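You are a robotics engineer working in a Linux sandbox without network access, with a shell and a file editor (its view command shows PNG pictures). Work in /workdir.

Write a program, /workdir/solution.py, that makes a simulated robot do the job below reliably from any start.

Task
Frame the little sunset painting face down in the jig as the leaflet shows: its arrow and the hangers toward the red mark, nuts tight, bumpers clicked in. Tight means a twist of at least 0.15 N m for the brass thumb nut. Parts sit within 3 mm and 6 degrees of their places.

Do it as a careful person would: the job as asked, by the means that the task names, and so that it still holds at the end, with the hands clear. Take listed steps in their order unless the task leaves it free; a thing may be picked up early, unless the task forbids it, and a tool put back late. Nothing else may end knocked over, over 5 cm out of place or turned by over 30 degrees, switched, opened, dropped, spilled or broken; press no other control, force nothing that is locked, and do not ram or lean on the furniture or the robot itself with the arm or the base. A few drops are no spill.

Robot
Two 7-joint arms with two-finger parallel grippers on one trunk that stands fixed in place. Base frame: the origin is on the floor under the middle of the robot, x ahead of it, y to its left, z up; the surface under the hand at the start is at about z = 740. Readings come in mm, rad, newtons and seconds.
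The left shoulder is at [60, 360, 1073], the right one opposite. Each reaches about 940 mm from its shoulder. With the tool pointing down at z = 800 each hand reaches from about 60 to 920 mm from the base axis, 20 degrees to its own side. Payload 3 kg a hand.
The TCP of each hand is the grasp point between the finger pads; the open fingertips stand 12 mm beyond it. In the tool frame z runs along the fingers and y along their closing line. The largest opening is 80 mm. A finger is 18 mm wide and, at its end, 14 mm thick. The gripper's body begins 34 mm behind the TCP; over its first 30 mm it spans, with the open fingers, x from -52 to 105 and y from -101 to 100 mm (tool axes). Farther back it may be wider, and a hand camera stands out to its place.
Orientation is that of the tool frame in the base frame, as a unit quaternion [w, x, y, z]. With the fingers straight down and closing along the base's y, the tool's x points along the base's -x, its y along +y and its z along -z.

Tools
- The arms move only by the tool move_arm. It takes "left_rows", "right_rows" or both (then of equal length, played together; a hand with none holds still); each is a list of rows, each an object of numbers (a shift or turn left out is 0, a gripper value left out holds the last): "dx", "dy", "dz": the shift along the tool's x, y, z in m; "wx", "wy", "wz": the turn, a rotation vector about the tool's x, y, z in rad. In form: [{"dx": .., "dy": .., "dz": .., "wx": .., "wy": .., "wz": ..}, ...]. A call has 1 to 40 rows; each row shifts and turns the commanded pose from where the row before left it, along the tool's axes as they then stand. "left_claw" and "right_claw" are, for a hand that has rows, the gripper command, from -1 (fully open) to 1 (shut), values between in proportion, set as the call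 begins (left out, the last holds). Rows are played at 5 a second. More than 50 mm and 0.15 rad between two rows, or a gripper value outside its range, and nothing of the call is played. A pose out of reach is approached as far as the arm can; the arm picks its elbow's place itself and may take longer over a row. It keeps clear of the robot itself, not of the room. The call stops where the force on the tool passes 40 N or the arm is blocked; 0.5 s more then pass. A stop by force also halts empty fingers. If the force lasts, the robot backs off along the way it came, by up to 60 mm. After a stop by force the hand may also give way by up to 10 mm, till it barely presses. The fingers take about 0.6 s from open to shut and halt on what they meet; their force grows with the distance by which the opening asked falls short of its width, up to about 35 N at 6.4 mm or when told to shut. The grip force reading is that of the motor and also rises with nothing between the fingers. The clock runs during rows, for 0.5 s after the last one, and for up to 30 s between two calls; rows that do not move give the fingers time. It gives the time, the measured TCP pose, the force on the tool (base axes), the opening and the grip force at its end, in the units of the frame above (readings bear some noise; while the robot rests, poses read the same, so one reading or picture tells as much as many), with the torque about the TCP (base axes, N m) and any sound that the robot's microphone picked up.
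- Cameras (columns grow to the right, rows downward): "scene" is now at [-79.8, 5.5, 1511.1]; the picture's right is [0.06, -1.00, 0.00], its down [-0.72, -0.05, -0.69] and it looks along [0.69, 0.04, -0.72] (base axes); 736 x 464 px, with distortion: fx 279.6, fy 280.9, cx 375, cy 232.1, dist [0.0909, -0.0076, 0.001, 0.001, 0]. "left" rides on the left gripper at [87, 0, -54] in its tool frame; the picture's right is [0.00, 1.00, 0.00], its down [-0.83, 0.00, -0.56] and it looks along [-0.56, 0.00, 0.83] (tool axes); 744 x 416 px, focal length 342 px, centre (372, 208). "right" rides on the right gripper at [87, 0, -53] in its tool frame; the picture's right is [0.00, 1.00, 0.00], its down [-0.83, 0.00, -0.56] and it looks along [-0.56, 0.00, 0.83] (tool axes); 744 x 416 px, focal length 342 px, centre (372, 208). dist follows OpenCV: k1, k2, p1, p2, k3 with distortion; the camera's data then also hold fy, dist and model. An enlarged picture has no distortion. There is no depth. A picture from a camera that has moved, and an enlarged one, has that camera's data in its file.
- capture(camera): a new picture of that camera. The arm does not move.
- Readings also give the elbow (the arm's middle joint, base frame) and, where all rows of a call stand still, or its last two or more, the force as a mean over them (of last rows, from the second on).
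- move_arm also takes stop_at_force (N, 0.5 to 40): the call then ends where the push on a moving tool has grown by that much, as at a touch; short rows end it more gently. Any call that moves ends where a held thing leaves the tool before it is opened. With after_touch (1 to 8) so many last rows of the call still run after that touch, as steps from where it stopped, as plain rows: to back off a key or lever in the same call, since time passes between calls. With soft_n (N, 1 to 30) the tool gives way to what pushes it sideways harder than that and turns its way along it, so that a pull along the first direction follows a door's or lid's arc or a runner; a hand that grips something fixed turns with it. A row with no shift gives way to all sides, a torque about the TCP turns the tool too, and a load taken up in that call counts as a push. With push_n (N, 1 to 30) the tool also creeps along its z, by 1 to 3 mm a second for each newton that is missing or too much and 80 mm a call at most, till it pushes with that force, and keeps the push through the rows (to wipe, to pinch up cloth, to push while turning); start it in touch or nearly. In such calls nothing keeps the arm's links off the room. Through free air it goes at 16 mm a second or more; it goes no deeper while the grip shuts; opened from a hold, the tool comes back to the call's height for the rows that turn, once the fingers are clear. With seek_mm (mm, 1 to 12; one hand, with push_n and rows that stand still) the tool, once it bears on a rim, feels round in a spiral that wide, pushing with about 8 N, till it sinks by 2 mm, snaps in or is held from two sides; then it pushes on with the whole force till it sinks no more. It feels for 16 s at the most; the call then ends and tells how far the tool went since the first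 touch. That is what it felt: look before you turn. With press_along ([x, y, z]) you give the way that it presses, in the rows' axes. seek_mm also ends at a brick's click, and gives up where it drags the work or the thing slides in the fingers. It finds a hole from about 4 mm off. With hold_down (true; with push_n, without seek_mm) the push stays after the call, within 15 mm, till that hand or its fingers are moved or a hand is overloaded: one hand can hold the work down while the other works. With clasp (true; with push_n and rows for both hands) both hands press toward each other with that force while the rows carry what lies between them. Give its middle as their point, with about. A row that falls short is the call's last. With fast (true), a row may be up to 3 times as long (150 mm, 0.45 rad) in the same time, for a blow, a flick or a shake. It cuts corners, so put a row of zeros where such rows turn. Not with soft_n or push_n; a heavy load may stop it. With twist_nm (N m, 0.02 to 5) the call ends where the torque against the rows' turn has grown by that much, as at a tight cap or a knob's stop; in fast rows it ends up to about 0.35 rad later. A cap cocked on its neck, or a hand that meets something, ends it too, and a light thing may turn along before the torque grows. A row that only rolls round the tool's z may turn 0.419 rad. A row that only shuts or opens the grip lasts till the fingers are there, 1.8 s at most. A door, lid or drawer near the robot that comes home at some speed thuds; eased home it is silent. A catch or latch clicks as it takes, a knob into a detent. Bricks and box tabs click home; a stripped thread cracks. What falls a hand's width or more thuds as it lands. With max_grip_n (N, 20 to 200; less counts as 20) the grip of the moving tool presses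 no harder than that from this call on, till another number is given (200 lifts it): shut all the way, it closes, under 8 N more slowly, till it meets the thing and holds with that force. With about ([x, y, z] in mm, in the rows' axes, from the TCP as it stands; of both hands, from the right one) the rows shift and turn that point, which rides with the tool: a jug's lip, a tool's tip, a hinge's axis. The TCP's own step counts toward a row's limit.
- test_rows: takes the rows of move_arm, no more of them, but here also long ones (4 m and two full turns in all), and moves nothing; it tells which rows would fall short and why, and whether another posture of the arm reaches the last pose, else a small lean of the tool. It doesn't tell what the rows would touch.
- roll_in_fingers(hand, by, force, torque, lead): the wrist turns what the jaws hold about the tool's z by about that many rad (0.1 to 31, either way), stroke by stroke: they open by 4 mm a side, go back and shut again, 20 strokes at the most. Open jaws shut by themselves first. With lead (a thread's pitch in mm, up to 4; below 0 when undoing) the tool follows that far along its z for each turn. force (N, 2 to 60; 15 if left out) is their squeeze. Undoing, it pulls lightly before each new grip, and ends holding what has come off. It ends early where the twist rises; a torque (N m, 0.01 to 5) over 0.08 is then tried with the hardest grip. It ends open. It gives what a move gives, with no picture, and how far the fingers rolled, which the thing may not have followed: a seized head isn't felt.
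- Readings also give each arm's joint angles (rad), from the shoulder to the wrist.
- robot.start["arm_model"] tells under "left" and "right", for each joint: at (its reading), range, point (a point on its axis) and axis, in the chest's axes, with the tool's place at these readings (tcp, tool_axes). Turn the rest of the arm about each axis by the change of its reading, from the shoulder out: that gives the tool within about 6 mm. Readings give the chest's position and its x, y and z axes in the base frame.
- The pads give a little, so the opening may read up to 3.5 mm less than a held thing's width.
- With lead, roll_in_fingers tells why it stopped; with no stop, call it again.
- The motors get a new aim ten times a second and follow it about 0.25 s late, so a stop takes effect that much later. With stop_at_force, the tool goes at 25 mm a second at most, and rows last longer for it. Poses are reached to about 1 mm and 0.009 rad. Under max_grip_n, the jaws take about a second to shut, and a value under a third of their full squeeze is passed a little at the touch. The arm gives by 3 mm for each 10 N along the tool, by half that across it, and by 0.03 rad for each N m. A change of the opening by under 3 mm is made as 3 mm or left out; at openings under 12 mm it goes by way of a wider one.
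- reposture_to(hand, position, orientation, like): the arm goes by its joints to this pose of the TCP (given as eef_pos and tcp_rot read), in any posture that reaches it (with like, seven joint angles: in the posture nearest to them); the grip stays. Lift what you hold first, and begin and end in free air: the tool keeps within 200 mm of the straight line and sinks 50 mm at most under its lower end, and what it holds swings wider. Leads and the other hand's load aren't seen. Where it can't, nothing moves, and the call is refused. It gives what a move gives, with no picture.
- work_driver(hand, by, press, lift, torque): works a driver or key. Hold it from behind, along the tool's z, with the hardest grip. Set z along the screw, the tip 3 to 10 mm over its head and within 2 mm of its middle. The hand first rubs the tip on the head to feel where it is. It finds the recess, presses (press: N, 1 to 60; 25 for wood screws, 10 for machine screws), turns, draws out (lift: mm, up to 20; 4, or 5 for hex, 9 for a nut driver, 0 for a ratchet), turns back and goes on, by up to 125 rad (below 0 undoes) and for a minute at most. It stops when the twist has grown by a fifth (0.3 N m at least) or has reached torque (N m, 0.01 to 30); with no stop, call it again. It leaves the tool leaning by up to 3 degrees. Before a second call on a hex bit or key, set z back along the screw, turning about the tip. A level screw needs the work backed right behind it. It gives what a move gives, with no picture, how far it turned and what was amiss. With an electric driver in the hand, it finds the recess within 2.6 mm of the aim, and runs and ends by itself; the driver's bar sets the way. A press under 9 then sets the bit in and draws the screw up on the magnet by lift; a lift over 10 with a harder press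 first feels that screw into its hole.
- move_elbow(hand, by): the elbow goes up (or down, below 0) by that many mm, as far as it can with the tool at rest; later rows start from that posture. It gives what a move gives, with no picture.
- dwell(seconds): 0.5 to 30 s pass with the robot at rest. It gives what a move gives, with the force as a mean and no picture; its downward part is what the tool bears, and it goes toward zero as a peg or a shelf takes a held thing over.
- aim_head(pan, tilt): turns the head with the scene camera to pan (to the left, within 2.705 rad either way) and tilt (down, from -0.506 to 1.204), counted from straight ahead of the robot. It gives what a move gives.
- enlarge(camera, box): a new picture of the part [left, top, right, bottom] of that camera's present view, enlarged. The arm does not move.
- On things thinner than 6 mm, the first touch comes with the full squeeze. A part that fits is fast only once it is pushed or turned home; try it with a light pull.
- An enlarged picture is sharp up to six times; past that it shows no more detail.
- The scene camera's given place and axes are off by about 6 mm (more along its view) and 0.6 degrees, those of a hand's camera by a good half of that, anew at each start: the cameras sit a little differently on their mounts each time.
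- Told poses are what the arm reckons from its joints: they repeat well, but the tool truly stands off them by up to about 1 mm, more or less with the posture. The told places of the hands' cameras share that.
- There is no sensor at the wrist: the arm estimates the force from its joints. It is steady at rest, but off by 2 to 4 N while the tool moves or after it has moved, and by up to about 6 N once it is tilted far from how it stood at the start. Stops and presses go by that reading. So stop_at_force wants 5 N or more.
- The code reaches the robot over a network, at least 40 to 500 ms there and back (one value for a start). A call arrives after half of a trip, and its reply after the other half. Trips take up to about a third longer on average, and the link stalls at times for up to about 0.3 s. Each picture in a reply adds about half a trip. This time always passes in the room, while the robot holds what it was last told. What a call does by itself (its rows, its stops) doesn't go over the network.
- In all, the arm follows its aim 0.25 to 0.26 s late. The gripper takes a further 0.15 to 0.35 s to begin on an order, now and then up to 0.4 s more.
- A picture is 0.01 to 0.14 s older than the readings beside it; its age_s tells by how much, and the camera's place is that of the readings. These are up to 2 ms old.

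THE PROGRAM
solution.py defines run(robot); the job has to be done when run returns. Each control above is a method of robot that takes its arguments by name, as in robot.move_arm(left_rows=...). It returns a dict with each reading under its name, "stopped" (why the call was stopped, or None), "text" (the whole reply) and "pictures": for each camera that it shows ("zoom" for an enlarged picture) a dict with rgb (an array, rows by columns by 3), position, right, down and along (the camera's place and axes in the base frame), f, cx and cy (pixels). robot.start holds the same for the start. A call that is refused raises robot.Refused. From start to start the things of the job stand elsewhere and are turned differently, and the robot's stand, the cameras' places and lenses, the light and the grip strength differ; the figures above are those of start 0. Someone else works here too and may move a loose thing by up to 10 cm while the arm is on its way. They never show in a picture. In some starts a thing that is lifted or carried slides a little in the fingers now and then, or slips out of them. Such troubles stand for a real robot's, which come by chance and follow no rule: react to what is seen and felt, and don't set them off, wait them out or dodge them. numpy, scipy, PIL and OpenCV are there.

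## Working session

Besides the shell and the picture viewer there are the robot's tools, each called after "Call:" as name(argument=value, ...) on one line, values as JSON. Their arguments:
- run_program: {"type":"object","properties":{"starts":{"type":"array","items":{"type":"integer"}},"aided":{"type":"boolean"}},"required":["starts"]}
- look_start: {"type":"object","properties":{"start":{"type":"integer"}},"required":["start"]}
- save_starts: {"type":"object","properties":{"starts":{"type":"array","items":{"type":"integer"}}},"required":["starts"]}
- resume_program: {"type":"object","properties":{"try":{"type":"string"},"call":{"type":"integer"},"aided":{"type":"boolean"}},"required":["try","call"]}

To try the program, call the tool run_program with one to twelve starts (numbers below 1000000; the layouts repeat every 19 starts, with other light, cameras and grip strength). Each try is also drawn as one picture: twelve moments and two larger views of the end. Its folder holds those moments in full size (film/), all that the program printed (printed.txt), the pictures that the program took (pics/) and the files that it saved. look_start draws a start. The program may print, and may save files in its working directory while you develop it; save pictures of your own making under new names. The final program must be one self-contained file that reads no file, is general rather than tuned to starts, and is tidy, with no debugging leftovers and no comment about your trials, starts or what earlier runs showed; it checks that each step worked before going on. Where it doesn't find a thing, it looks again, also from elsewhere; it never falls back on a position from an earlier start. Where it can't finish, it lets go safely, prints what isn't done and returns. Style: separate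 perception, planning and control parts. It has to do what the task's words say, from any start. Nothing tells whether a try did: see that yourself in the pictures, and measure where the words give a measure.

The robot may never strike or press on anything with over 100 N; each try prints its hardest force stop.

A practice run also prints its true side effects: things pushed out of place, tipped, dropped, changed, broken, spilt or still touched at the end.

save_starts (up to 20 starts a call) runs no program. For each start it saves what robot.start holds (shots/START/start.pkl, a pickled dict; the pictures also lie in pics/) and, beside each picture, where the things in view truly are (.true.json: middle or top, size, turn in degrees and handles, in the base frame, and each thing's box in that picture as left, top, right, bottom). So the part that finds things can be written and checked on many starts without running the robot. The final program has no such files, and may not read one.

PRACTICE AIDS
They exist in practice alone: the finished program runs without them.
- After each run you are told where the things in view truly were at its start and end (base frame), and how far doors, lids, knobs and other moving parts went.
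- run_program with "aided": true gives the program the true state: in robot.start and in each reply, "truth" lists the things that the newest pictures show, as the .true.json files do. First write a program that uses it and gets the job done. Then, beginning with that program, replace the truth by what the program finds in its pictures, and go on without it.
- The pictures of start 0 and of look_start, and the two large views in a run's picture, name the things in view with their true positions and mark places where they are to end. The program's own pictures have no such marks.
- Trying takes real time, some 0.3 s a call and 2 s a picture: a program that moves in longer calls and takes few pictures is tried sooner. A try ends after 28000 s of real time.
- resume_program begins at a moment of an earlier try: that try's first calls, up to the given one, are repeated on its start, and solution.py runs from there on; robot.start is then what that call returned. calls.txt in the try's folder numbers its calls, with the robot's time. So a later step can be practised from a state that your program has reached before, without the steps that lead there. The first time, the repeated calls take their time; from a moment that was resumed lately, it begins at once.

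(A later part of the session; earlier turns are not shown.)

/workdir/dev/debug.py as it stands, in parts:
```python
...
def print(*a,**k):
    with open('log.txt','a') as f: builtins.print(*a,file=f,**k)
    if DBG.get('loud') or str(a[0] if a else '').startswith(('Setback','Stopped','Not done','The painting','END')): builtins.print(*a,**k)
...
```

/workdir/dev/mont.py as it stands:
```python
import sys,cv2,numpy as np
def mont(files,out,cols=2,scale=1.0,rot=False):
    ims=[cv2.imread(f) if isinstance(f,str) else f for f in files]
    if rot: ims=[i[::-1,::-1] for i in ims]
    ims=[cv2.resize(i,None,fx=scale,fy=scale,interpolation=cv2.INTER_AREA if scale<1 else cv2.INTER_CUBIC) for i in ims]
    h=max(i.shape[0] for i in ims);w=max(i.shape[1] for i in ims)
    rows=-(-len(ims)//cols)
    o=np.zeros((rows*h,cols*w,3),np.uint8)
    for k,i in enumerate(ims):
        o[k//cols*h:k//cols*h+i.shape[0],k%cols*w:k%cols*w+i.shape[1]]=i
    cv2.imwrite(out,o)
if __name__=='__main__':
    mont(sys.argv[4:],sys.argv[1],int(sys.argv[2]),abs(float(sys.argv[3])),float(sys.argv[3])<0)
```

```bash
cd /workdir && cat src/i_arm.py dev/debug.py
```

```text
# =============================================================================
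# Control: the robot and its arms.
# =============================================================================

class Link:
    """The robot with its newest readings."""

    def __init__(self, robot):
        self.robot = robot
        self.readings = dict(robot.start)
        self.sounds = []

    def call(self, control, **arguments):
        reply = getattr(self.robot, control)(**arguments)
        self.readings.update(reply)
        self.sounds += [reply["heard"]] if reply.get("heard") else []
        return reply


class Arm:
    """One arm with its gripper and camera."""

    ROW_MM, ROW_DEGREES = 45.0, 8.0
    STICKING = np.array([1, 1, 1, 1, 4, 4, 5]) * 1e-3  # about how far each joint lags by friction, in rad

    def __init__(self, link, side):
        self.link, self.side = link, side
        start = link.readings
        self.chain = Chain(start["arm_model"][side], from_axes(*start["chest axes"], start["chest position"]))
        self.mount = Mount()
        self.lens = start["pictures"][side]
        self.bias = np.zeros(3)  # from the told place of the tool to where its camera finds it
        self.aim = self.pose     # the pose last commanded
        self.load = None         # the thing held, with its pose in the tool's frame
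        self.parked = False
        self.settled = False     # whether the gap between aim and pose is known for the present posture
        self.mishaps = []        # the poses of grips that came to nothing

    def reading(self, name):
        return np.array(self.link.readings[f"{self.side}_{name}"])

    @property
    def pose(self):
        pose = shift(*self.reading("eef_pos") + self.bias)
        pose[:3, :3] = Rotation.from_quat(np.roll(self.reading("tcp_rot"), -1)).as_matrix()
        return pose

    @property
    def joints(self):
        return self.reading("joint angles")

    @property
    def opening(self):
        return float(self.reading("grip_width"))

    def rows_through(self, poses, step):
        rows, last = [], self.aim
        for pose in poses:
            whole = step_of(inverse(last) @ pose)
            count = max(1, math.ceil(max(np.linalg.norm(whole[:3]) / step,
                                         math.degrees(np.linalg.norm(whole[3:])) / self.ROW_DEGREES) - 1e-6))
            stops = [last @ nudge(whole * k / count) for k in range(count + 1)]
            rows += [step_of(inverse(a) @ b) for a, b in zip(stops, stops[1:])]
            last = pose
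        names, scales = ("dx", "dy", "dz", "wx", "wy", "wz"), (1e-3,) * 3 + (1,) * 3
        return [dict(zip(names, (row * scales).tolist())) for row in rows]

    def move(self, *poses, step=ROW_MM, opening=None, rest=0, **options):
        """Goes straight through poses and stands still for some rows. Returns why it was stopped, or None."""
        rows = self.rows_through(poses, step) + [{"dz": 0.0}] * rest
        if opening is not None:
            options[f"{self.side}_claw"] = float(np.clip(1 - opening / 40, -1, 1))
        stopped = None
        while rows and not stopped:
            stopped = self.link.call("move_arm", **{f"{self.side}_rows": rows[:40]}, **options)["stopped"]
            rows = rows[40:]
        self.aim = poses[-1] if poses else self.aim
        if stopped or "push_n" in options or distance(self.aim, self.pose) > 6 or angle_apart(self.aim, self.pose) > 3:
            self.aim = self.pose
        self.check_hold(stopped)
        return stopped

    def check_hold(self, stopped):
        """Notices when the load has left the fingers."""
        if self.load and stopped:
            self.link.call("dwell", seconds=1.0)
        if self.load and self.opening < 2.5:
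            lost, self.load = Body(self.load.shape, self.pose @ self.load.pose), None
            raise Setback(f"the {NAMES[lost.shape]} slipped out of the fingers", lost.middle)

    def correct_load(self, height):
        """Takes note that the load hangs higher than thought, as a touch has shown."""
        self.load.pose = inverse(self.pose) @ raised(self.pose @ self.load.pose, np.clip(height, -4, 4))

    def let_go(self, spare=8.0):
        """Opens the fingers a little. Returns the body that they held."""
        body, self.load = Body(self.load.shape, self.pose @ self.load.pose), None
        self.move(rest=1, opening=self.opening + 1 + spare)
        return body

    def swing_to(self, joints, pose=None, splits=2):
        """Goes to a posture, in several legs if the robot refuses to in one. Returns whether it got there."""
        pose = self.chain.forward(joints)[0][0] if pose is None else pose
        quaternion = np.roll(Rotation.from_matrix(pose[:3, :3]).as_quat(), 1)
        try:
            reply = self.link.call("reposture_to", hand=self.side, position=(pose[:3, 3] - self.bias).tolist(),
                                   orientation=quaternion.tolist(), like=joints.tolist())
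        except self.link.robot.Refused:
            return (splits > 0 and self.swing_to((self.joints + joints) / 2, None, splits - 1)
                    and self.swing_to(joints, pose, splits - 1))
        self.aim, self.settled = self.pose, False
        self.check_hold(reply["stopped"])
        return not reply["stopped"] and distance(self.aim, pose) < 10

    def settle(self, pose, within=0.25, rounds=4):
        """Goes to a pose as exactly as it can. A dying wiggle frees the joints from their friction."""
        _, points, axes = self.chain.forward(self.joints)
        slopes = np.c_[np.cross(axes[0], self.pose[:3, 3] - points[0]) / 300, axes[0]].T
        swings = np.array(list(itertools.product((-1, 1), repeat=7))) * self.STICKING
        own = swings @ (np.linalg.pinv(slopes) @ slopes)
        twist = slopes @ own[np.argmax(np.min(np.abs(own) / self.STICKING, axis=1))]
        twist = (twist.reshape(2, 3) * [[300], [1]] @ pose[:3, :3]).ravel()
        aim = pose @ inverse(self.pose) @ self.aim if self.settled else pose
        for _ in range(rounds):
            self.move(aim, *(aim @ nudge(twist * 2.5 * (-0.8) ** k) for k in range(10)), aim, rest=1)
            error = step_of(inverse(self.pose) @ pose)
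            if np.linalg.norm((pose[:3, :3] @ error[:3])[:2]) < within and np.linalg.norm(error[3:]) < within / 50:
                break
            aim = self.aim @ nudge(error * (1, 1, 1, 0.6, 0.6, 0.6))
        self.settled = True

    def lower(self, depth, **options):
        """Goes straight down from where the tool was last told to be."""
        return self.move(raised(self.aim, -depth), **options)

    def roll(self, angle, step=0.4, rest=0, **options):
        """Turns the tool about its z by an angle in rad. Returns why it was stopped, or None."""
        count = max(1, math.ceil(abs(angle) / step))
        rows = [{"wz": angle / count}] * count + [{"wz": 0.0}] * rest
        stopped = self.link.call("move_arm", **{f"{self.side}_rows": rows}, **options)["stopped"]
        self.aim = self.pose if stopped else self.aim @ turn(Z, math.degrees(angle))
        return stopped

    def screw(self, torque):
        """Turns a nut on between the fingers. Returns whether its twist rose to the torque."""
        reply = self.link.call("roll_in_fingers", hand=self.side, by=12, lead=THREAD_PITCH, force=30, torque=torque)
        self.aim = self.pose
        return "torque asked" in (reply["stopped"] or "")

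    def roll_room(self):
        """How far the wrist can roll backward and forward, in rad."""
        sense = np.sign(self.chain.forward(self.joints)[2][0, 6] @ self.pose[:3, 2])
        return np.sort(sense * (self.chain.limits[6] - self.joints[6]))

    def feel_down(self, level):
        """Goes down to a height in short stages. Returns whether it got there without meeting anything."""
        while self.pose[2, 3] > level + 0.7:
            stopped = self.lower(min(2.5, self.pose[2, 3] - level), step=1.5, rest=1)
            if stopped or self.pose[2, 3] - self.aim[2, 3] > 2.2:
                return False
        return True

    def press(self, force, rest=3, **options):
        """Creeps straight down till the tool pushes with a force."""
        return self.move(rest=rest, push_n=force, press_along=(-self.pose[2, :3]).tolist(), **options)

    def wiggle(self, force):
        """Pushes down with a force while the tool circles a little, and rolls to and fro."""
        here, turns = self.pose, np.linspace(0, 4 * math.pi, 24)
        poses = [shift(*(1 + a / 8) * np.array([math.cos(a), math.sin(a), 0])) @ here @ turn(Z, 0.6 * math.sin(2.5 * a))
                 for a in turns]
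        self.aim = here
        self.move(*poses, here, rest=8, push_n=force, press_along=(-here[2, :3]).tolist())

    def look(self, points=None, margin=0.0):
        """A picture from the hand's camera: all of it, or enlarged to show points with a margin in mm."""
        if points is None:
            picture = self.link.call("capture", camera=self.side)["pictures"][self.side]
        else:
            picture = self.link.call("enlarge", camera=self.side, box=self.box(points, margin))["pictures"]["zoom"]
        view = View(picture, self.mount, self.opening)
        change = view.tool[:3, 3] - self.pose[:3, 3]
        self.bias, self.aim = self.bias + change, shift(*change) @ self.aim
        return view

    def box(self, points, margin):
        size = np.array(self.lens["rgb"].shape[1::-1], float)
        local = carry(inverse(self.pose @ inverse(self.mount.tool) @ self.mount.correction), points)
        scale = self.lens["f"] / np.maximum(local[:, 2:], 20)
        pixels = local[:, :2] * scale + (self.lens["cx"], self.lens["cy"])
        low, high = np.clip([(pixels - margin * scale).min(0), (pixels + margin * scale).max(0)], 0, size)
        half = size * np.clip(np.max((high - low) / size), 1 / 6, 1) / 2
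        middle = np.clip((low + high) / 2, half, size - half)
        return np.clip([middle - half, middle + half], 0, size).ravel().tolist()


# ---- development harness (not part of the final program) ----
import pickle,time,io,os,glob
np.set_printoptions(linewidth=200,precision=2,suppress=True)
import builtins
def print(*a,**k):
    with open('log.txt','a') as f: builtins.print(*a,file=f,**k)
    if DBG.get('loud') or str(a[0] if a else '').startswith(('Setback','Stopped','Not done','The painting','END')): builtins.print(*a,**k)
K=np.array([1,1,1,57.3,57.3,57.3])
def ps(T): return f"{T[:3,3].round(2)} {Rotation.from_matrix(T[:3,:3]).as_euler('ZYX',degrees=True).round(1)}"
SH={v:k for k,v in NAMES.items()}
DBG=dict(calls=0,n=0,t0=time.time())
class _P(pickle.Pickler):
    def persistent_id(s,o):
        if isinstance(o,Shape) and o in NAMES: return ('s',NAMES[o])
        if o is DBG.get('robot'): return ('r','')
        if isinstance(o,type) and o.__module__==__name__: return ('c',o.__name__)
class _U(pickle.Unpickler):
    def persistent_load(s,p): return SH[p[1]] if p[0]=='s' else DBG.get('robot') if p[0]=='r' else globals()[p[1]]
def _vstate(v): d={k:x for k,x in v.__dict__.items() if k!='image'}; d['rgb']=cv2.imencode('.png',v.rgb.astype(np.uint8))[1]; return d
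def _vset(v,d): v.__dict__.update(d); v.rgb=cv2.imdecode(d['rgb'],1).astype(np.float32); v.image=cv2.GaussianBlur(v.rgb,(0,0),0.7)
View.__getstate__=_vstate; View.__setstate__=_vset
def dump(o,name):
    with open(name,'wb') as f: _P(f).dump(o)
def undump(name): return _U(open(name,'rb')).load()
def checkpoint(o,name): dump((DBG['calls'],DBG['n'],o),f"ck_{name}.pkl"); print(f"CHECKPOINT {name} call {DBG['calls']} t={DBG['link'].readings['time_s']} real={time.time()-DBG['t0']:.0f}")
def restore(path):
    DBG['calls'],DBG['n'],o=undump(path); return o
_call=Link.call
def _counted(s,control,**a):
    DBG['link']=s
    try: r=_call(s,control,**a)
    except s.robot.Refused as e: print('REFUSED',control,str(e)[:160]); raise
    DBG['calls']+=1
    if r.get('stopped') and not (('stop_at_force' in a or 'twist_nm' in a) and '40' not in str(r['stopped'])) : print(f"STOP[{DBG['calls']}]",control,str(r['stopped'])[:110])
    if r.get('heard'): print(f"HEARD[{DBG['calls']}]",str(r['heard'])[:60])
    if time.time()-DBG['t0']>DBG.get('cap',9000) and not DBG.get('capped'): DBG['capped']=1; raise Stuck('DEV time cap')
    return r
Link.call=_counted
def draw(v,bodies,screens=(),gain=1.25):
    im=np.clip(255*(v.rgb[:,:,::-1]/255)**(1/gain),0,255).astype(np.uint8)
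    for i,b in enumerate(bodies):
        for p in Trace(v,b,[o for o in list(bodies)+list(screens) if o is not b]).pixels:
            x,y=np.round(p).astype(int); im[y:y+2,x:x+2]=((255,60,0),(0,0,255),(0,200,0))[i%3]
    return np.ascontiguousarray(im[::-1,::-1])
def show(tag,v,*bodies):
    DBG['n']+=1; name=f"d{DBG['n']:03d}_{tag.replace(' ','_')}"; cv2.imwrite(name+'.jpg',draw(v,bodies),[1,90]); dump((v,bodies),name+'.pkl'); return name
def resume(robot,path):
    DBG['robot']=robot; o=restore('/workdir/runs/'+path); crew=o if isinstance(o,Crew) else o.crew
    crew.link.readings.update(robot.start); DBG['link']=crew.link; return o
def say(*a): print(' ',*[(x[:34] if isinstance(x,str) else round(float(x),2) if isinstance(x,float) else x) for x in a])
def note(tag,v,m,ref):
    n=show(tag+'_'+NAMES[m.body.shape],v,m.body)
    e=step_of(inverse(ref)@alike(m.body,ref))*K
    if DBG.get('verbose',1) or tag=='load' and (m.support<0.55 or np.abs(e).max()>1.5): print(f"  {n} s={m.support:.2f}/{m.balance:.2f}",e.round(1))
def stage(crew):
    w=crew.world; key=(len(w.built),len(w.fast))
    name={4:'bars',8:'pegs',9:'painting',13:'clips',17:'nuts'}.get(key[0])
    if name and not DBG.get('ck'+name) and all(p in w.fast for p,b in w.built.items() if b.shape in PROUD): DBG['ck'+name]=1; checkpoint(crew,name)
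_carry_out=carry_out
def carry_out(crew,plan):
    if isinstance(plan,Drag): print(f"[{DBG['calls']} d{DBG['n']}] DRAG {NAMES[plan.part.shape]} {plan.part.middle.round()} {plan.arm.side} lean {angle_between(plan.tool[:3,2],-Z):.0f} o{plan.opening:.0f}"); return _carry_out(crew,plan)
    print(f"[{DBG['calls']} d{DBG['n']}] {NAMES[plan.part.shape]} {plan.part.middle.round()} {plan.arm.side} lean {angle_between((plan.part.pose@plan.grip.tool)[:3,2],-Z):.0f} w{plan.grip.width:.0f} ->",plan.place or (plan.goal[:3,3].round(),round(stance(Body(plan.part.shape,plan.goal))[2])))
    _carry_out(crew,plan)
def stock(w): print(' '.join(f"{NAMES[p.shape][:2]}{p.support*100:.0f}"+(f"/{stance(p)[1]}.{stance(p)[2]:.0f}" if stance(p)[1] or stance(p)[2]>10 else '') for p in w.loose),'| missing',{NAMES[s]:w.missing(s) for s in KIT if w.missing(s)},[NAMES[b.shape][:2] for b in w.fixtures])
_survey=survey
def survey(crew):
    DBG['robot']=crew.link.robot; _survey(crew); stock(crew.world); checkpoint(crew,'survey')
DBG['verbose']=1

_setback_init=Setback.__init__
def _sb(s,message,point=None):
    _setback_init(s,message,point); DBG['sb']=DBG.get('sb',0)+1
    if 'link' in DBG: print(f"[{DBG['calls']} d{DBG['n']}] !", None if point is None else np.round(point))
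    if DBG['sb']==DBG.get('maxsb',14): raise Stuck('DEV setback cap: '+message)
Setback.__init__=_sb
_run=run
def run(robot):
    try: _run(robot)
    finally: print(f"END calls={DBG['calls']} t={DBG['link'].readings['time_s']} real={time.time()-DBG['t0']:.0f} setbacks={DBG.get('sb',0)}")

# ---- logging wrappers ----
import sys as _sys
def _caller(k=2): return _sys._getframe(k).f_code.co_name
def _wrap(owner,name,after):
    old=owner[name] if isinstance(owner,dict) else getattr(owner,name)
    def new(*a,**k):
        pre=[x.pose.copy() if isinstance(x,Body) else None for x in a]
        r=old(*a,**k)
        if 'link' in DBG: after(_caller(),r,pre,*a,**k)
        return r
    owner.__setitem__(name,new) if isinstance(owner,dict) else setattr(owner,name,new)
_G=globals(); Arm.force=property(lambda s: s.reading("wrist_force"))
_wrap(_G,'refit',lambda c,r,pre,views,body,*a,**k: note('examine',views[0],r,pre[1]))
_wrap(_G,'held',lambda c,r,pre,view,guess: note('load',view,r,pre[1]))
_wrap(_G,'sighted',lambda c,r,pre,view,body,*a,**k: note({'sight_hosts':'sighted','sight_skew':'skew','<listcomp>':'listcomp','jig_shift':'jig'}.get(c,'seated'),view,r,pre[1]) if c not in('jig_shift','sight_skew') else None)
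_wrap(_G,'fit',lambda c,r,pre,body,views,*a,**k: note(c,views[0],r,pre[0]) if c in('sight_painting','hand_over') else None)
_wrap(_G,'take_stock',lambda c,r,pre,world,views,wanted: ([show('rescan',v) for v in views],stock(world)) if c=='rescan' else None)
_wrap(_G,'advance',lambda c,r,pre,crew: stage(crew))
_wrap(_G,'sight_skew',lambda c,r,pre,world,arm,side: say('skew',side,r))
_wrap(_G,'sight_part',lambda c,r,pre,world,arm,place,*a: say('height',place,r))
_wrap(Arm,'feel_down',lambda c,r,pre,arm,level: say('feel',c,r,arm.pose[2,3]-level,arm.force[2]))
_wrap(Arm,'press',lambda c,r,pre,arm,force,**k: say('press',c,force,arm.force[2],arm.pose[2,3],k.get('seek_mm','')))
_wrap(Arm,'wiggle',lambda c,r,pre,arm,force: say('wiggle',arm.pose[2,3]))
_wrap(Arm,'screw',lambda c,r,pre,arm,torque: say('screw',torque,r))
_wrap(Arm,'move',lambda c,r,pre,arm,*a,**k: say('closed',c,arm.opening) if k.get('opening')==0 and c in('take','hook_painting','hand_over','drag') else None)
_recover=recover
def recover(crew,point):
    DBG['nrec']=DBG.get('nrec',0)+1; crew.point=point
    if DBG['nrec']<=5: checkpoint(crew,f"sb{DBG['nrec']}")
    _recover(crew,point)
```

```bash
cd /workdir && grep -n "CHECKPOINT\|square\|SETBACK\|Setback\|skew" runs/051_start148/log.txt | head -80; wc -l runs/051_start148/log.txt
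```

```text
2:CHECKPOINT survey call 47 t=86.7 real=919
19:Setback: the drilled bar is not where it was.
20:CHECKPOINT sb1 call 90 t=201.0 real=1068
44:CHECKPOINT bars call 176 t=387.6 real=1304
117:CHECKPOINT pegs call 314 t=623.2 real=1523
139:CHECKPOINT painting call 368 t=736.7 real=1629
194:CHECKPOINT clips call 508 t=989.4 real=1843
214:  skew 3 0.14
222:  skew 3 0.55
242:  skew 1 0.34
250:  skew 1 0.5
270:  skew 0 1.11
278:  skew 0 0.13
298:  skew 2 0.15
306:  skew 2 5.41
312:  skew 2 5.36
320:  skew 2 5.45
326:  skew 2 5.5
334:  skew 2 5.5
336:Setback: the clip is not square yet.
337:CHECKPOINT sb2 call 885 t=1747.3 real=3109
343:  skew 2 5.24
349:  skew 2 5.45
357:  skew 2 5.29
363:  skew 2 5.45
371:  skew 2 5.14
377:  skew 2 5.42
385:  skew 2 5.2
387:Setback: the clip is not square yet.
388:CHECKPOINT sb3 call 968 t=1903.8 real=3283
394:  skew 2 5.2
400:  skew 2 5.37
408:  skew 2 5.12
414:  skew 2 5.3
422:  skew 2 5.39
428:  skew 2 5.4
436:  skew 2 5.24
438:Setback: the clip is not square yet.
439:CHECKPOINT sb4 call 1051 t=2061.7 real=3446
445:  skew 2 5.4
451:  skew 2 5.4
459:  skew 2 5.2
465:  skew 2 5.4
473:  skew 2 5.13
479:  skew 2 5.31
487:  skew 2 5.12
489:Setback: the clip is not square yet.
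490:CHECKPOINT sb5 call 1134 t=2220.6 real=3645
496:  skew 2 5.17
502:  skew 2 5.29
510:  skew 2 5.41
516:  skew 2 5.39
524:  skew 2 5.11
530:  skew 2 5.23
538:  skew 2 5.16
540:Setback: the clip is not square yet.
546:  skew 2 5.08
552:  skew 2 5.38
560:  skew 2 5.47
566:  skew 2 5.37
574:  skew 2 5.05
580:  skew 2 5.39
588:  skew 2 5.34
590:Setback: the clip is not square yet.
596:  skew 2 5.04
602:  skew 2 5.37
610:  skew 2 5.22
616:  skew 2 5.37
624:  skew 2 5.41
630:  skew 2 5.35
638:  skew 2 5.11
640:Setback: the clip is not square yet.
646:  skew 2 4.96
652:  skew 2 5.29
660:  skew 2 5.39
666:  skew 2 5.31
674:  skew 2 5.23
680:  skew 2 5.26
688:  skew 2 5.03
690:Setback: the clip is not square yet.
942 runs/051_start148/log.txt
```

```bash
cd /workdir && sed -n 286,336p runs/051_start148/log.txt; sed -n 785,850p runs/051_start148/calls.txt | cut -c1-220
```

```text
  feel enter True -0.36 0.1
  feel enter True 0.64 1.7
  d172_sighted_drilled_bar s=0.93/0.98 [-0.1  0.2  0.  -0.   0.   0.1]
  d173_seated_nut s=0.87/0.87 [-0.2  0.1  3.4 -0.1 -0.3 -0. ]
  d174_seated_nut s=0.88/0.87 [ 0.1 -0.   0.1 -0.2 -0.3  0. ]
  d175_seated_nut s=0.88/0.87 [ 0.  -0.  -2.8 -0.2 -0.3  0. ]
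  height ('nut', 2) 5.14
  d176_sighted_drilled_bar s=0.95/0.99 [-0.   0.1  0.  -0.  -0.  -0. ]
  d177_seated_nut s=0.86/0.84 [ 0.1 -0.   2.  -0.2 -0.3 -0. ]
  d178_seated_nut s=0.86/0.84 [ 0.1 -0.  -0.9 -0.1 -0.3  0. ]
  d179_seated_nut s=0.86/0.85 [ 0.  -0.  -3.9 -0.1 -0.2  0. ]
  height ('nut', 2) 5.19
  skew 2 0.15
STOP[827] roll_in_fingers the twist at the wrist rose to the torque asked for
  screw 0.3 True
  d180_sighted_drilled_bar s=0.95/0.99 [ 0.1  0.2  0.   0.  -0.  -0.2]
  d181_seated_nut s=0.84/0.83 [ 0.2 -0.1  1.3 -0.2 -0.3 -0. ]
  d182_seated_nut s=0.84/0.83 [ 0.2 -0.1 -1.7 -0.2 -0.3 -0. ]
  d183_seated_nut s=0.22/0.36 [-0.   0.6 -0.3 -0.3 -0.1 -0. ]
  height ('nut', 2) 0.29
  skew 2 5.41
  d184_sighted_drilled_bar s=0.94/0.98 [-1.   0.4 -0.  -0.   0.   0.5]
  d185_seated_nut s=0.85/0.84 [ 0.  -0.   1.9 -0.3 -0.4 -0. ]
  d186_seated_nut s=0.85/0.84 [ 0.  -0.  -1.  -0.3 -0.4  0. ]
  d187_seated_nut s=0.85/0.86 [ 0.  -0.  -4.  -0.2 -0.4  0. ]
  height ('nut', 2) 0.29
  skew 2 5.36
STOP[853] roll_in_fingers the twist at the wrist rose to the torque asked for
  screw 0.3 True
  d188_sighted_drilled_bar s=0.95/0.97 [-0.3  0.2 -0.   0.  -0.  -0.7]
  d189_seated_nut s=0.85/0.84 [ 0.2 -0.1  1.2 -0.2 -0.2  0. ]
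  d190_seated_nut s=0.85/0.85 [ 0.2 -0.1 -1.8 -0.2 -0.2 -0. ]
  d191_seated_nut s=0.21/0.50 [-0.1  0.4  0.3 -0.5  0.  -0. ]
  height ('nut', 2) 0.22
  skew 2 5.45
  d192_sighted_drilled_bar s=0.94/0.99 [ 0.2 -0.1  0.  -0.   0.   0.9]
  d193_seated_nut s=0.84/0.82 [ 0.  -0.1  2.1 -0.3 -0.4  0. ]
  d194_seated_nut s=0.84/0.81 [ 0.  -0.1 -0.9 -0.3 -0.3  0. ]
  d195_seated_nut s=0.85/0.83 [-0.  -0.1 -3.9 -0.3 -0.3  0. ]
  height ('nut', 2) 0.33
  skew 2 5.5
STOP[879] roll_in_fingers the twist at the wrist rose to the torque asked for
  screw 0.3 True
  d196_sighted_drilled_bar s=0.95/0.98 [-0.1  0.1  0.   0.  -0.  -0.9]
  d197_seated_nut s=0.82/0.80 [ 0.1 -0.1  1.2 -0.3 -0.2  0. ]
  d198_seated_nut s=0.81/0.78 [ 0.1 -0.1 -1.8 -0.3 -0.2 -0. ]
  d199_seated_nut s=0.20/0.60 [ 0.   0.5  0.3 -0.4  0.1 -0. ]
  height ('nut', 2) 0.2
  skew 2 5.5
[885 d199] ! None
Setback: the clip is not square yet.
785 1540.8 s move_arm
786 1542.4 s move_arm
787 1543.8 s move_arm
788 1548.1 s move_arm
789 1549.6 s move_arm
790 1552.9 s move_arm
791 1554.0 s move_arm
792 1555.3 s move_arm
793 1558.8 s move_arm
794 1560.1 s move_arm
795 1563.7 s move_arm
796 1564.8 s move_arm
797 1566.2 s move_arm
798 1569.7 s move_arm
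799 1571.2 s move_arm
800 1574.8 s move_arm
801 1575.9 s move_arm
802 1577.4 s move_arm
803 1581.0 s move_arm
804 1582.4 s move_arm
805 1585.9 s move_arm
806 1587.0 s move_arm
807 1588.6 s move_arm
808 1592.1 s move_arm
809 1593.4 s move_arm
810 1596.8 s move_arm
811 1597.9 s move_arm
812 1599.3 s move_arm
813 1602.9 s move_arm
814 1604.4 s move_arm
815 1607.9 s move_arm
816 1609.0 s move_arm
817 1610.5 s move_arm
818 1615.7 s move_arm
819 1617.0 s move_arm
820 1620.5 s move_arm
821 1621.6 s move_arm
822 1623.1 s move_arm
823 1625.7 s move_arm
824 1627.2 s move_arm
825 1628.2 s move_arm
826 1629.3 s move_arm
827 1641.9 s roll_in_fingers
828 1643.4 s move_arm
829 1644.7 s move_arm
830 1646.3 s reposture_to
831 1647.8 s move_arm
832 1648.3 s enlarge
833 1649.0 s enlarge
834 1650.5 s move_arm
835 1653.6 s reposture_to
836 1654.9 s move_arm
837 1656.8 s move_arm
838 1658.3 s move_arm
839 1659.8 s move_arm
840 1661.2 s move_arm
841 1662.5 s move_arm
842 1665.7 s reposture_to
843 1667.2 s move_arm
844 1667.6 s enlarge
845 1668.3 s enlarge
846 1670.9 s move_arm
847 1672.5 s move_arm
848 1674.1 s move_arm
849 1675.5 s move_arm
850 1677.0 s move_arm
```

```bash
cd /workdir && grep -h "  skew" runs/04[2-5]*/log.txt runs/051*/log.txt | awk '{print $3}' | python3 -c "
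import sys,numpy as np
v=np.array([float(x) for x in sys.stdin]); print(len(v)); print(np.histogram(v,[0,0.5,1,1.5,2,2.5,3,4,4.9,6,10,30]))"; for f in runs/04[2-5]*/log.txt runs/051*/log.txt; do echo -n "$f: "; grep "  skew" $f | head -14 | awk '{printf "%s:%s ",$2,$3}'; echo; done | cut -c6-200
```

```text
272
(array([76, 43, 25, 16,  8,  4,  5,  6, 87,  2,  0]), array([ 0. ,  0.5,  1. ,  1.5,  2. ,  2.5,  3. ,  4. ,  4.9,  6. , 10. ,
       30. ]))
042_start40/log.txt: 
042_start42/log.txt: 
042_start43/log.txt: 
042_start44/log.txt: 
042_start45/log.txt: 
042_start46/log.txt: 
042_start48/log.txt: 
043_start50/log.txt: 
043_start51/log.txt: 
043_start52/log.txt: 
043_start53/log.txt: 
043_start54/log.txt: 
043_start55/log.txt: 
043_start56/log.txt: 
044_start120/log.txt: 
044_start121/log.txt: 
044_start122/log.txt: 
044_start123/log.txt: 
044_start124/log.txt: 
044_start125/log.txt: 
044_start126/log.txt: 
044_start127/log.txt: 
044_start128/log.txt: 
044_start129/log.txt: 
044_start130/log.txt: 
044_start131/log.txt: 
045_start132/log.txt: 3:1.75 3:2.34 1:0.43 1:0.91 2:0.82 2:1.43 0:3.16 0:0.19 0:4.12 0:3.53 0:3.58 
045_start133/log.txt: 3:0.27 3:0.03 1:0.04 1:2.05 2:0.19 2:0.41 0:1.01 0:0.31 
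045_start134/log.txt: 3:0.59 3:0.39 2:0.8 2:0.68 1:0.11 1:0.22 0:1.78 0:1.3 
045_start135/log.txt: 
045_start136/log.txt: 3:0.35 3:0.49 1:0.38 1:1.28 0:0.59 0:0.52 2:0.43 2:0.32 
045_start137/log.txt: 3:0.07 3:0.02 0:0.52 0:0.02 1:0.89 1:2.86 2:0.73 2:0.06 
045_start138/log.txt: 3:0.82 3:1.85 2:0.41 2:1.58 0:1.04 0:1.31 1:1.69 1:1.54 
045_start139/log.txt: 3:0.14 3:0.9 2:1.71 2:2.9 0:1.44 0:0.72 1:1.41 1:8.81 1:0.02 1:8.52 1:1.68 
045_start140/log.txt: 3:0.43 3:4.36 3:4.18 3:4.12 2:0.84 2:1.22 1:1.67 1:3.67 0:0.17 0:0.32 
045_start141/log.txt: 3:0.55 3:0.05 2:1.86 2:1.94 1:2.9 1:3.35 0:1.06 0:0.95 
045_start142/log.txt: 1:0.07 1:0.61 2:0.64 2:0.18 3:1.67 3:2.18 0:1.14 0:0.74 
045_start143/log.txt: 3:0.26 3:0.14 2:0.61 2:0.27 0:0.69 0:0.86 1:0.56 1:2.15 
051_start144/log.txt: 3:0.33 3:0.46 2:0.78 2:0.0 1:0.66 1:1.0 0:0.15 0:0.16 
051_start145/log.txt: 3:0.22 3:0.02 2:1.79 2:2.84 1:0.83 1:0.07 0:0.02 0:1.54 
051_start146/log.txt: 
051_start147/log.txt: 1:0.34 1:0.24 2:0.12 2:1.15 0:0.9 0:1.4 3:2.41 3:0.48 
051_start148/log.txt: 3:0.14 3:0.55 1:0.34 1:0.5 0:1.11 0:0.13 2:0.15 2:5.41 2:5.36 2:5.45 2:5.5 2:5.5 2:5.24 2:5.45 
051_start149/log.txt: 0:0.08 0:0.31 1:2.2 1:1.04 3:1.06 3:0.46 2:1.25 2:1.19 
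051_start150/log.txt: 3:0.56 3:1.07 2:0.25 2:0.5 1:0.16 1:0.34 0:0.24 0:0.3 
051_start151/log.txt: 1:0.13 1:0.18 2:1.11 2:0.71 0:1.06 0:1.33 3:0.27 3:0.07 
051_start152/log.txt: 3:1.44 3:0.18 1:0.81 1:2.17 2:0.46 2:0.86 0:0.04 0:0.4 
051_start153/log.txt: 3:0.63 3:0.19 2:0.76 2:0.1 1:0.91 1:0.68 0:0.31 0:0.38 
051_start154/log.txt: 3:0.23 3:0.11 2:1.62 2:0.52 1:2.05 1:1.97 0:0.7 0:0.21 
051_start155/log.txt: 3:0.14 3:0.06 1:1.24 1:0.47 0:0.22 0:0.5 2:0.81 2:0.68 
```

```bash
cd /workdir && for s in 145 155 149 152; do echo "== $s"; grep -n -B7 -A6 "STOP.*40" runs/051_start$s/log.txt | cut -c1-170; done; grep -h -i "hardest" runs/051_*/printed.txt runs/051_*/*.txt | head
```

```text
== 145
62-  d039_sighted_short_bar s=0.55/0.66 [ 2.2  0.3  0.   0.  -0.  -1.3]
63-  d040_sighted_drilled_bar s=0.61/0.72 [0.7 0.7 0.  0.  0.  0. ]
64-  feel enter True 0.63 2.5
65-  feel enter False 1.43 10.3
66-  d041_sighted_short_bar s=0.45/0.56 [-0.7  0.3 -0.   0.   0.  -0.2]
67-  d042_sighted_drilled_bar s=0.63/0.90 [-1.   0.2 -0.   0.  -0.   0.1]
68-  height ('peg', 1) 0.0
69:STOP[220] move_arm stopped in row 4 (left hand): the force on the tool passed its limit at 40 N (the readings are from after the 
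70-  press press_home 8 1.8 784.93 
71-  press press_home 24 25.4 784.83 
72-  d043_sighted_short_bar s=0.60/0.81 [-0.2  0.  -0.   0.  -0.   1.3]
73-  d044_sighted_drilled_bar s=0.70/0.73 [ 0.5  0.1 -0.   0.  -0.   0. ]
74-  height ('peg', 1) 0.0
75-[224 d44] peg [475.   6. 746.] left lean 0 w10 -> ('peg', 2)
== 155
96-  d060_sighted_drilled_bar s=0.86/0.77 [-0.3  0.6  0.   0.   0.  -0.6]
97-  feel enter True 0.02 -1.0
98-  feel enter True 0.62 0.7
99-  d061_sighted_short_bar s=0.81/0.78 [ 0.7 -0.6 -0.   0.   0.   0.4]
100-  d062_sighted_drilled_bar s=0.90/0.89 [-0.7 -0.4  0.   0.   0.  -0.1]
101-  height ('peg', 1) 0.0
102-  press press_home 8 3.1 785.19 
103:STOP[301] move_arm stopped in row 3 (right hand): the force on the tool passed its limit at 40 N (the readings are from after the
104-  press press_home 24 -0.1 784.99 
105-  d063_sighted_short_bar s=0.85/0.77 [-1.   0.3 -0.   0.   0.  -0.2]
106-  d064_sighted_drilled_bar s=0.91/0.99 [ 0.1  0.7 -0.  -0.  -0.  -0.1]
107-  height ('peg', 1) 0.0
108-[304 d64] peg [691. -76. 746.] left lean 0 w10 -> ('peg', 0)
109-  d065_examine_peg s=0.92/0.99 [-0.1 -0.1 -0.   0.   0.   0.3]
== 149
365-  d219_seated_bumper s=0.86/0.96 [ 0.4  0.1 -3.7 -0.   1.1 -0. ]
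366-  height ('bumper', 0) 2.22
367-[978 d219] bumper [342. -15. 747.] right lean 46 w14 -> (array([435., -45., 758.]), 12)
368-  d220_examine_bumper s=0.91/0.87 [ 0.  -0.1 -0.6 -0.2  0.  -0. ]
369-  d221_examine_bumper s=0.91/0.86 [ 0.  -0.3  0.1 -0.1  0.   0. ]
370-  closed take 12.8
371-  d222_load_bumper s=0.82/0.90 [ 0.1  0.   0.1  0.  -0.   0. ]
372:STOP[992] move_arm stopped in row 6 (right hand): the force on the tool passed its limit at 40 N (the readings are from after the
373-  d223_examine_bumper s=0.80/0.93 [-2.5 -0.6 -0.   0.   0.  -0. ]
374-[996 d223] bumper [438. -44. 756.] left lean 12 w14 -> ('bumper', 1)
375-  d224_examine_bumper s=0.74/0.77 [-1.6 -1.4 -0.   0.  -0.  -0. ]
376-  d225_examine_bumper s=0.78/0.86 [-0.4  0.1 -0.  -0.  -0.   0. ]
377-  closed take 12.5
378-  d226_load_bumper s=0.82/0.93 [ 0.1 -0.1  0.  -0.  -0.   0. ]
== 152
184-  d109_sighted_drilled_bar s=0.95/0.82 [ 0.1  0.2  0.   0.   0.  -0. ]
185-  d110_seated_clip s=0.86/0.81 [ 0.3 -0.3  0.5  0.2 -2.   0.5]
186-  height ('clip', 2) 0.51
187-[486 d110] DRAG clip [813. 133. 745.] left lean 7 o0
188-  d111_examine_clip s=0.79/0.68 [-0.2 -0.  -0.  -0.  -0.  -0. ]
189-  closed drag 0.0
190-  feel drag False 4.02 4.2
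191:STOP[496] move_arm stopped in row 11 (left hand): the force on the tool passed its limit at 40 N (the readings are from after the
192-  closed drag 0.0
193-  d112_examine_clip s=0.83/0.84 [-14.5   0.6  -0.   -0.   -0.   -5. ]
194-[500 d112] clip [829. 178. 745.] left lean 0 w42 -> (array([688., 426., 746.]), 0)
195-  d113_examine_clip s=0.74/0.81 [ 0.2 -0.3  0.   0.   0.  -0.1]
196-  d114_examine_clip s=0.85/0.94 [ 0.2 -0.8 -0.   0.   0.   0. ]
197-  closed take 41.0
```

```bash
cd /workdir && for s in 150 152; do echo "== $s"; grep -n -B7 -A8 "in the way" runs/051_start$s/log.txt | cut -c1-170; done
```

```text
== 150
269-  d165_seated_nut s=0.28/0.73 [ 0.1 -0.2  2.   0.2  0.   0. ]
270-  height ('nut', 2) 0.18
271-  skew 2 0.5
272-[739 d165] nut [ 445. -257.  746.] right lean 12 w22 -> ('nut', 0)
273-  d166_examine_nut s=0.85/0.94 [-0.2  1.  -0.   0.  -0.  -0. ]
274-  d167_examine_nut s=0.85/0.96 [0.2 0.  0.  0.  0.  0. ]
275-[746 d167] ! [ 446. -256.  746.]
276:Setback: something is in the way of the nut.
277-CHECKPOINT sb1 call 746 t=1206.5 real=2565
278-bu87/1.0 nu72 bu80/1.0 nu85 bu42/1.1 bu40/1.6 bu41/1.2 | missing {} ['ji', 'le', 'ea', 'ra', 'bo']
279-[755 d169] nut [ 392. -135.  746.] left lean 0 w22 -> ('nut', 1)
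280-  d170_examine_nut s=0.83/0.95 [ 0.3  0.5 -0.   0.  -0.  -0. ]
281-  d171_examine_nut s=0.90/0.92 [ 0.6  0.1 -0.  -0.   0.  -0. ]
282-  closed take 20.5
283-  d172_load_nut s=0.96/0.99 [ 0.3  0.1 -0.  -0.   0.  -0. ]
284-  d173_load_nut s=0.97/0.99 [-0. -0. -0. -0.  0. -0.]
--
304-  d186_seated_nut s=0.27/0.46 [ 0.3  0.1 -2.3 -0.1  0.2 -0. ]
305-  height ('nut', 1) 0.28
306-  skew 1 0.34
307-[834 d186] nut [ 446. -256.  746.] right lean 12 w22 -> ('nut', 0)
308-  d187_examine_nut s=0.90/0.99 [ 0.1 -0.1  0.  -0.   0.   0. ]
309-  d188_examine_nut s=0.96/0.98 [-0.1  0.1  0.   0.  -0.   0. ]
310-[842 d188] ! [ 446. -256.  746.]
311:Setback: something is in the way of the nut.
312-CHECKPOINT sb2 call 842 t=1364.8 real=2833
313-bu87/1.0 bu80/1.0 nu96 bu42/1.1 bu40/1.6 bu41/1.2 | missing {} ['ji', 'le', 'ea', 'ra', 'bo']
314-[851 d190] nut [ 446. -256.  746.] right lean 12 w22 -> ('nut', 0)
315-  d191_examine_nut s=0.86/0.91 [-0.  -0.3 -0.   0.  -0.   0. ]
316-  d192_examine_nut s=0.85/0.95 [ 0.1 -0.1  0.  -0.  -0.  -0. ]
317-[857 d192] ! [ 446. -256.  746.]
318:Setback: something is in the way of the nut.
319-CHECKPOINT sb3 call 857 t=1391.7 real=2848
320-bu87/1.0 bu80/1.0 nu85 bu42/1.1 bu40/1.6 bu41/1.2 | missing {} ['ji', 'le', 'ea', 'ra', 'bo']
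321-[866 d194] nut [ 446. -256.  746.] right lean 12 w22 -> ('nut', 0)
322-  d195_examine_nut s=0.88/0.96 [-0.4  0.3 -0.   0.   0.   0. ]
323-  d196_examine_nut s=0.84/0.91 [ 0.2 -0.1  0.   0.   0.   0. ]
324-  closed take 19.2
325-  d197_load_nut s=0.92/0.99 [-0.1  0.1 -0.   0.   0.1  0. ]
326-  d198_load_nut s=0.96/0.99 [-0.4  0.2 -2.8  0.3  0.6  0. ]
== 152
280-  d165_seated_nut s=0.19/0.32 [ 0.1 -0.4 -0.7 -0.1 -0.1 -0. ]
281-  height ('nut', 1) 0.28
282-  skew 1 2.17
283-[756 d165] nut [542.  38. 745.] left lean 0 w22 -> ('nut', 2)
284-  d166_examine_nut s=0.90/0.97 [-0.3 -0.2 -0.  -0.  -0.   0. ]
285-  d167_examine_nut s=0.93/0.94 [-0.1 -0.4  0.  -0.  -0.   0. ]
286-[763 d167] ! [541.  37. 745.]
287:Setback: something is in the way of the nut.
288-CHECKPOINT sb3 call 763 t=1338.2 real=2740
289-bu84/1.0 bu82/1.0 nu74 nu93 nu50/1.37 cl41/1.19 bu42/1.1 | missing {} ['ji', 'le', 'ea', 'ra', 'bo']
290-[773 d169] nut [501. 147. 745.] left lean 0 w22 -> ('nut', 2)
291-  d170_examine_nut s=0.79/0.91 [ 0.3 -0.3  0.  -0.  -0.  -0. ]
292-  d171_examine_nut s=0.87/0.85 [ 0.1 -0.4  0.   0.   0.   0. ]
293-  closed take 19.5
294-  d172_load_nut s=0.93/1.00 [ 0.3  0.   0.  -0.  -0.1  0. ]
295-  d173_load_nut s=0.92/0.98 [-0.  -0.   0.  -0.  -0.1  0. ]
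```

```bash
cd /workdir && ls runs/051_start150 | grep -v "^d[0-9]" ; ls runs/051_start150/pics | tail -5; cat dev/m.py; cat dev/off.py; python3 dev/m.py 051_start150 3 600 166 167 192 195 196 197
```

```text
calls.txt
ck_bars.pkl
ck_clips.pkl
ck_nuts.pkl
ck_painting.pkl
ck_pegs.pkl
ck_sb1.pkl
ck_sb2.pkl
ck_sb3.pkl
ck_survey.pkl
film
film.png
log.txt
pics
printed.txt
solution.py
950_zoom.png
955_zoom.json
955_zoom.png
956_zoom.json
956_zoom.png
import cv2,glob,numpy as np,sys
def m(fs,out,cols=3,w=620):
    ims=[]
    for f in fs:
        g=sorted(glob.glob('/workdir/runs/'+f+'*.jpg'))[0]; im=cv2.imread(g); im=cv2.resize(im,(w,round(w*im.shape[0]/im.shape[1])),interpolation=cv2.INTER_AREA)
        cv2.putText(im,f.split('start')[1],(4,16),0,0.55,(0,255,255),2); ims.append(im)
    while len(ims)%cols: ims.append(ims[0]*0)
    cv2.imwrite(out,np.vstack([np.hstack(ims[i:i+cols]) for i in range(0,len(ims),cols)]))
if __name__=='__main__': m([sys.argv[1]+'/d%03d'%int(k) for k in sys.argv[4:]],'/tmp/a.png',int(sys.argv[2]),int(sys.argv[3]))
import sys,glob
sys.path.insert(0,'/workdir/dev')
from mont import mont
for f in sorted(glob.glob('/workdir/src/[a-z]_*.py'))+['/workdir/dev/debug.py']: exec(compile(open(f).read(),f,'exec'),globals())
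print=builtins.print
class _U(_U):
    def find_class(s,m,n): return globals()[n] if m in('<run_path>','__main__') else super().find_class(m,n)
def ld(pat): return undump(sorted(glob.glob('/workdir/runs/'+pat+'*.pkl'))[-1])

import json
def srun(s): return sorted(d for d in glob.glob(f'/workdir/runs/03[234]_start{s}'))[-1]
def load_views(d,crew,opening=80):
    out={}
    for f in sorted(glob.glob(d+'/pics/*.json')):
        n=os.path.basename(f)[:-5]
        if 'scene' in n or n.startswith('000') or 'zoom' in n: continue
        p=json.load(open(f)); p['rgb']=cv2.imread(f[:-5]+'.png')[:,:,::-1]
        out[n]=View(p,(crew.left if 'left' in n else crew.right).mount,opening)
    return out
def survey_of(s):
    d=srun(s); crew=restore(d+'/ck_survey.pkl'); return crew,load_views(d,crew)
import re
def truth(s):
    t=open('/workdir/survey.txt').read().split('== start ')[s+1]; out=[]
    for l in t.split('\n')[1:]:
        m=re.match(r'\s+(.*?) \[(.*?)\] \[.*?\] (\S+) (\S+)',l)
        if m:
            n=m[1]; sh=next(v for k,v in (('nut',NUT),('drilled',DRILLED_BAR),('hanger',HANGER_BAR),('short',SHORT_BAR),('painting',PAINTING),('clip',CLIP),('peg',PEG)) if k in n)
            out.append((sh,np.array(eval(m[2])),float(m[3]),float(m[4])))
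    return out
def survey_views(s):
    crew,V=survey_of(s); V=list(V.values())
    n=14+(s==3)+0; 
    return crew,V
def compare(w,s):
    left=[p for p in w.loose]; out=[]
    for sh,m,yaw,tilt in truth(s):
        c=[p for p in left if p.shape is sh and np.linalg.norm((p.middle-m)[:2])<6]
        if c:
            left.remove(c[0])
            if c[0].support<0.62: out.append(f"weak {NAMES[sh]}{m} {c[0].support:.2f}")
        else: out.append(f"MISSED {NAMES[sh]}{m}")
    J=inverse(w.jig.pose)
    return out,' '.join(f"{NAMES[p.shape][:2]}{p.support*100:.0f}@{carry(J,p.middle)[:2].round().astype(int)}" for p in left)
def restock(s):
    crew,V=survey_of(s); V=list(V.values()); w=crew.world; J=inverse(w.jig.pose)
    V=V[1:] if s==16 else V
    V=[V[0]]+V[2:14]
    tops=[v for v in V[1:] if v.pose[2,2]<-0.85]; slants=[v for v in V if v not in tops]
    w.loose=[]; w.fixtures=[b for b in w.fixtures if b.shape in (JIG,LEAFLET)]+[find_easel_kit(tops,w.jig)]
    take_stock(w,tops+slants,w.about_jig)
    w.span_table()
    return crew,tops+slants
def crop(v,point,bodies=(),r=30,size=240):
    c=v.project(point); k=size/(2*r*v.scale(point)); M=np.c_[np.eye(2)*k,size/2-k*c]
    im=cv2.warpAffine(np.ascontiguousarray(v.rgb[:,:,::-1]),M,(size,size),flags=cv2.INTER_CUBIC).clip(0,255).astype(np.uint8)
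    for i,b in enumerate(bodies):
        for p in Trace(v,b).pixels:
            x,y=np.round(k*(p-c)+size/2).astype(int)
            if 0<=x<size and 0<=y<size: im[y:y+1,x:x+1]=((255,60,0),(0,0,255),(0,200,0))[i%3]
    return np.ascontiguousarray(im[::-1,::-1])
```

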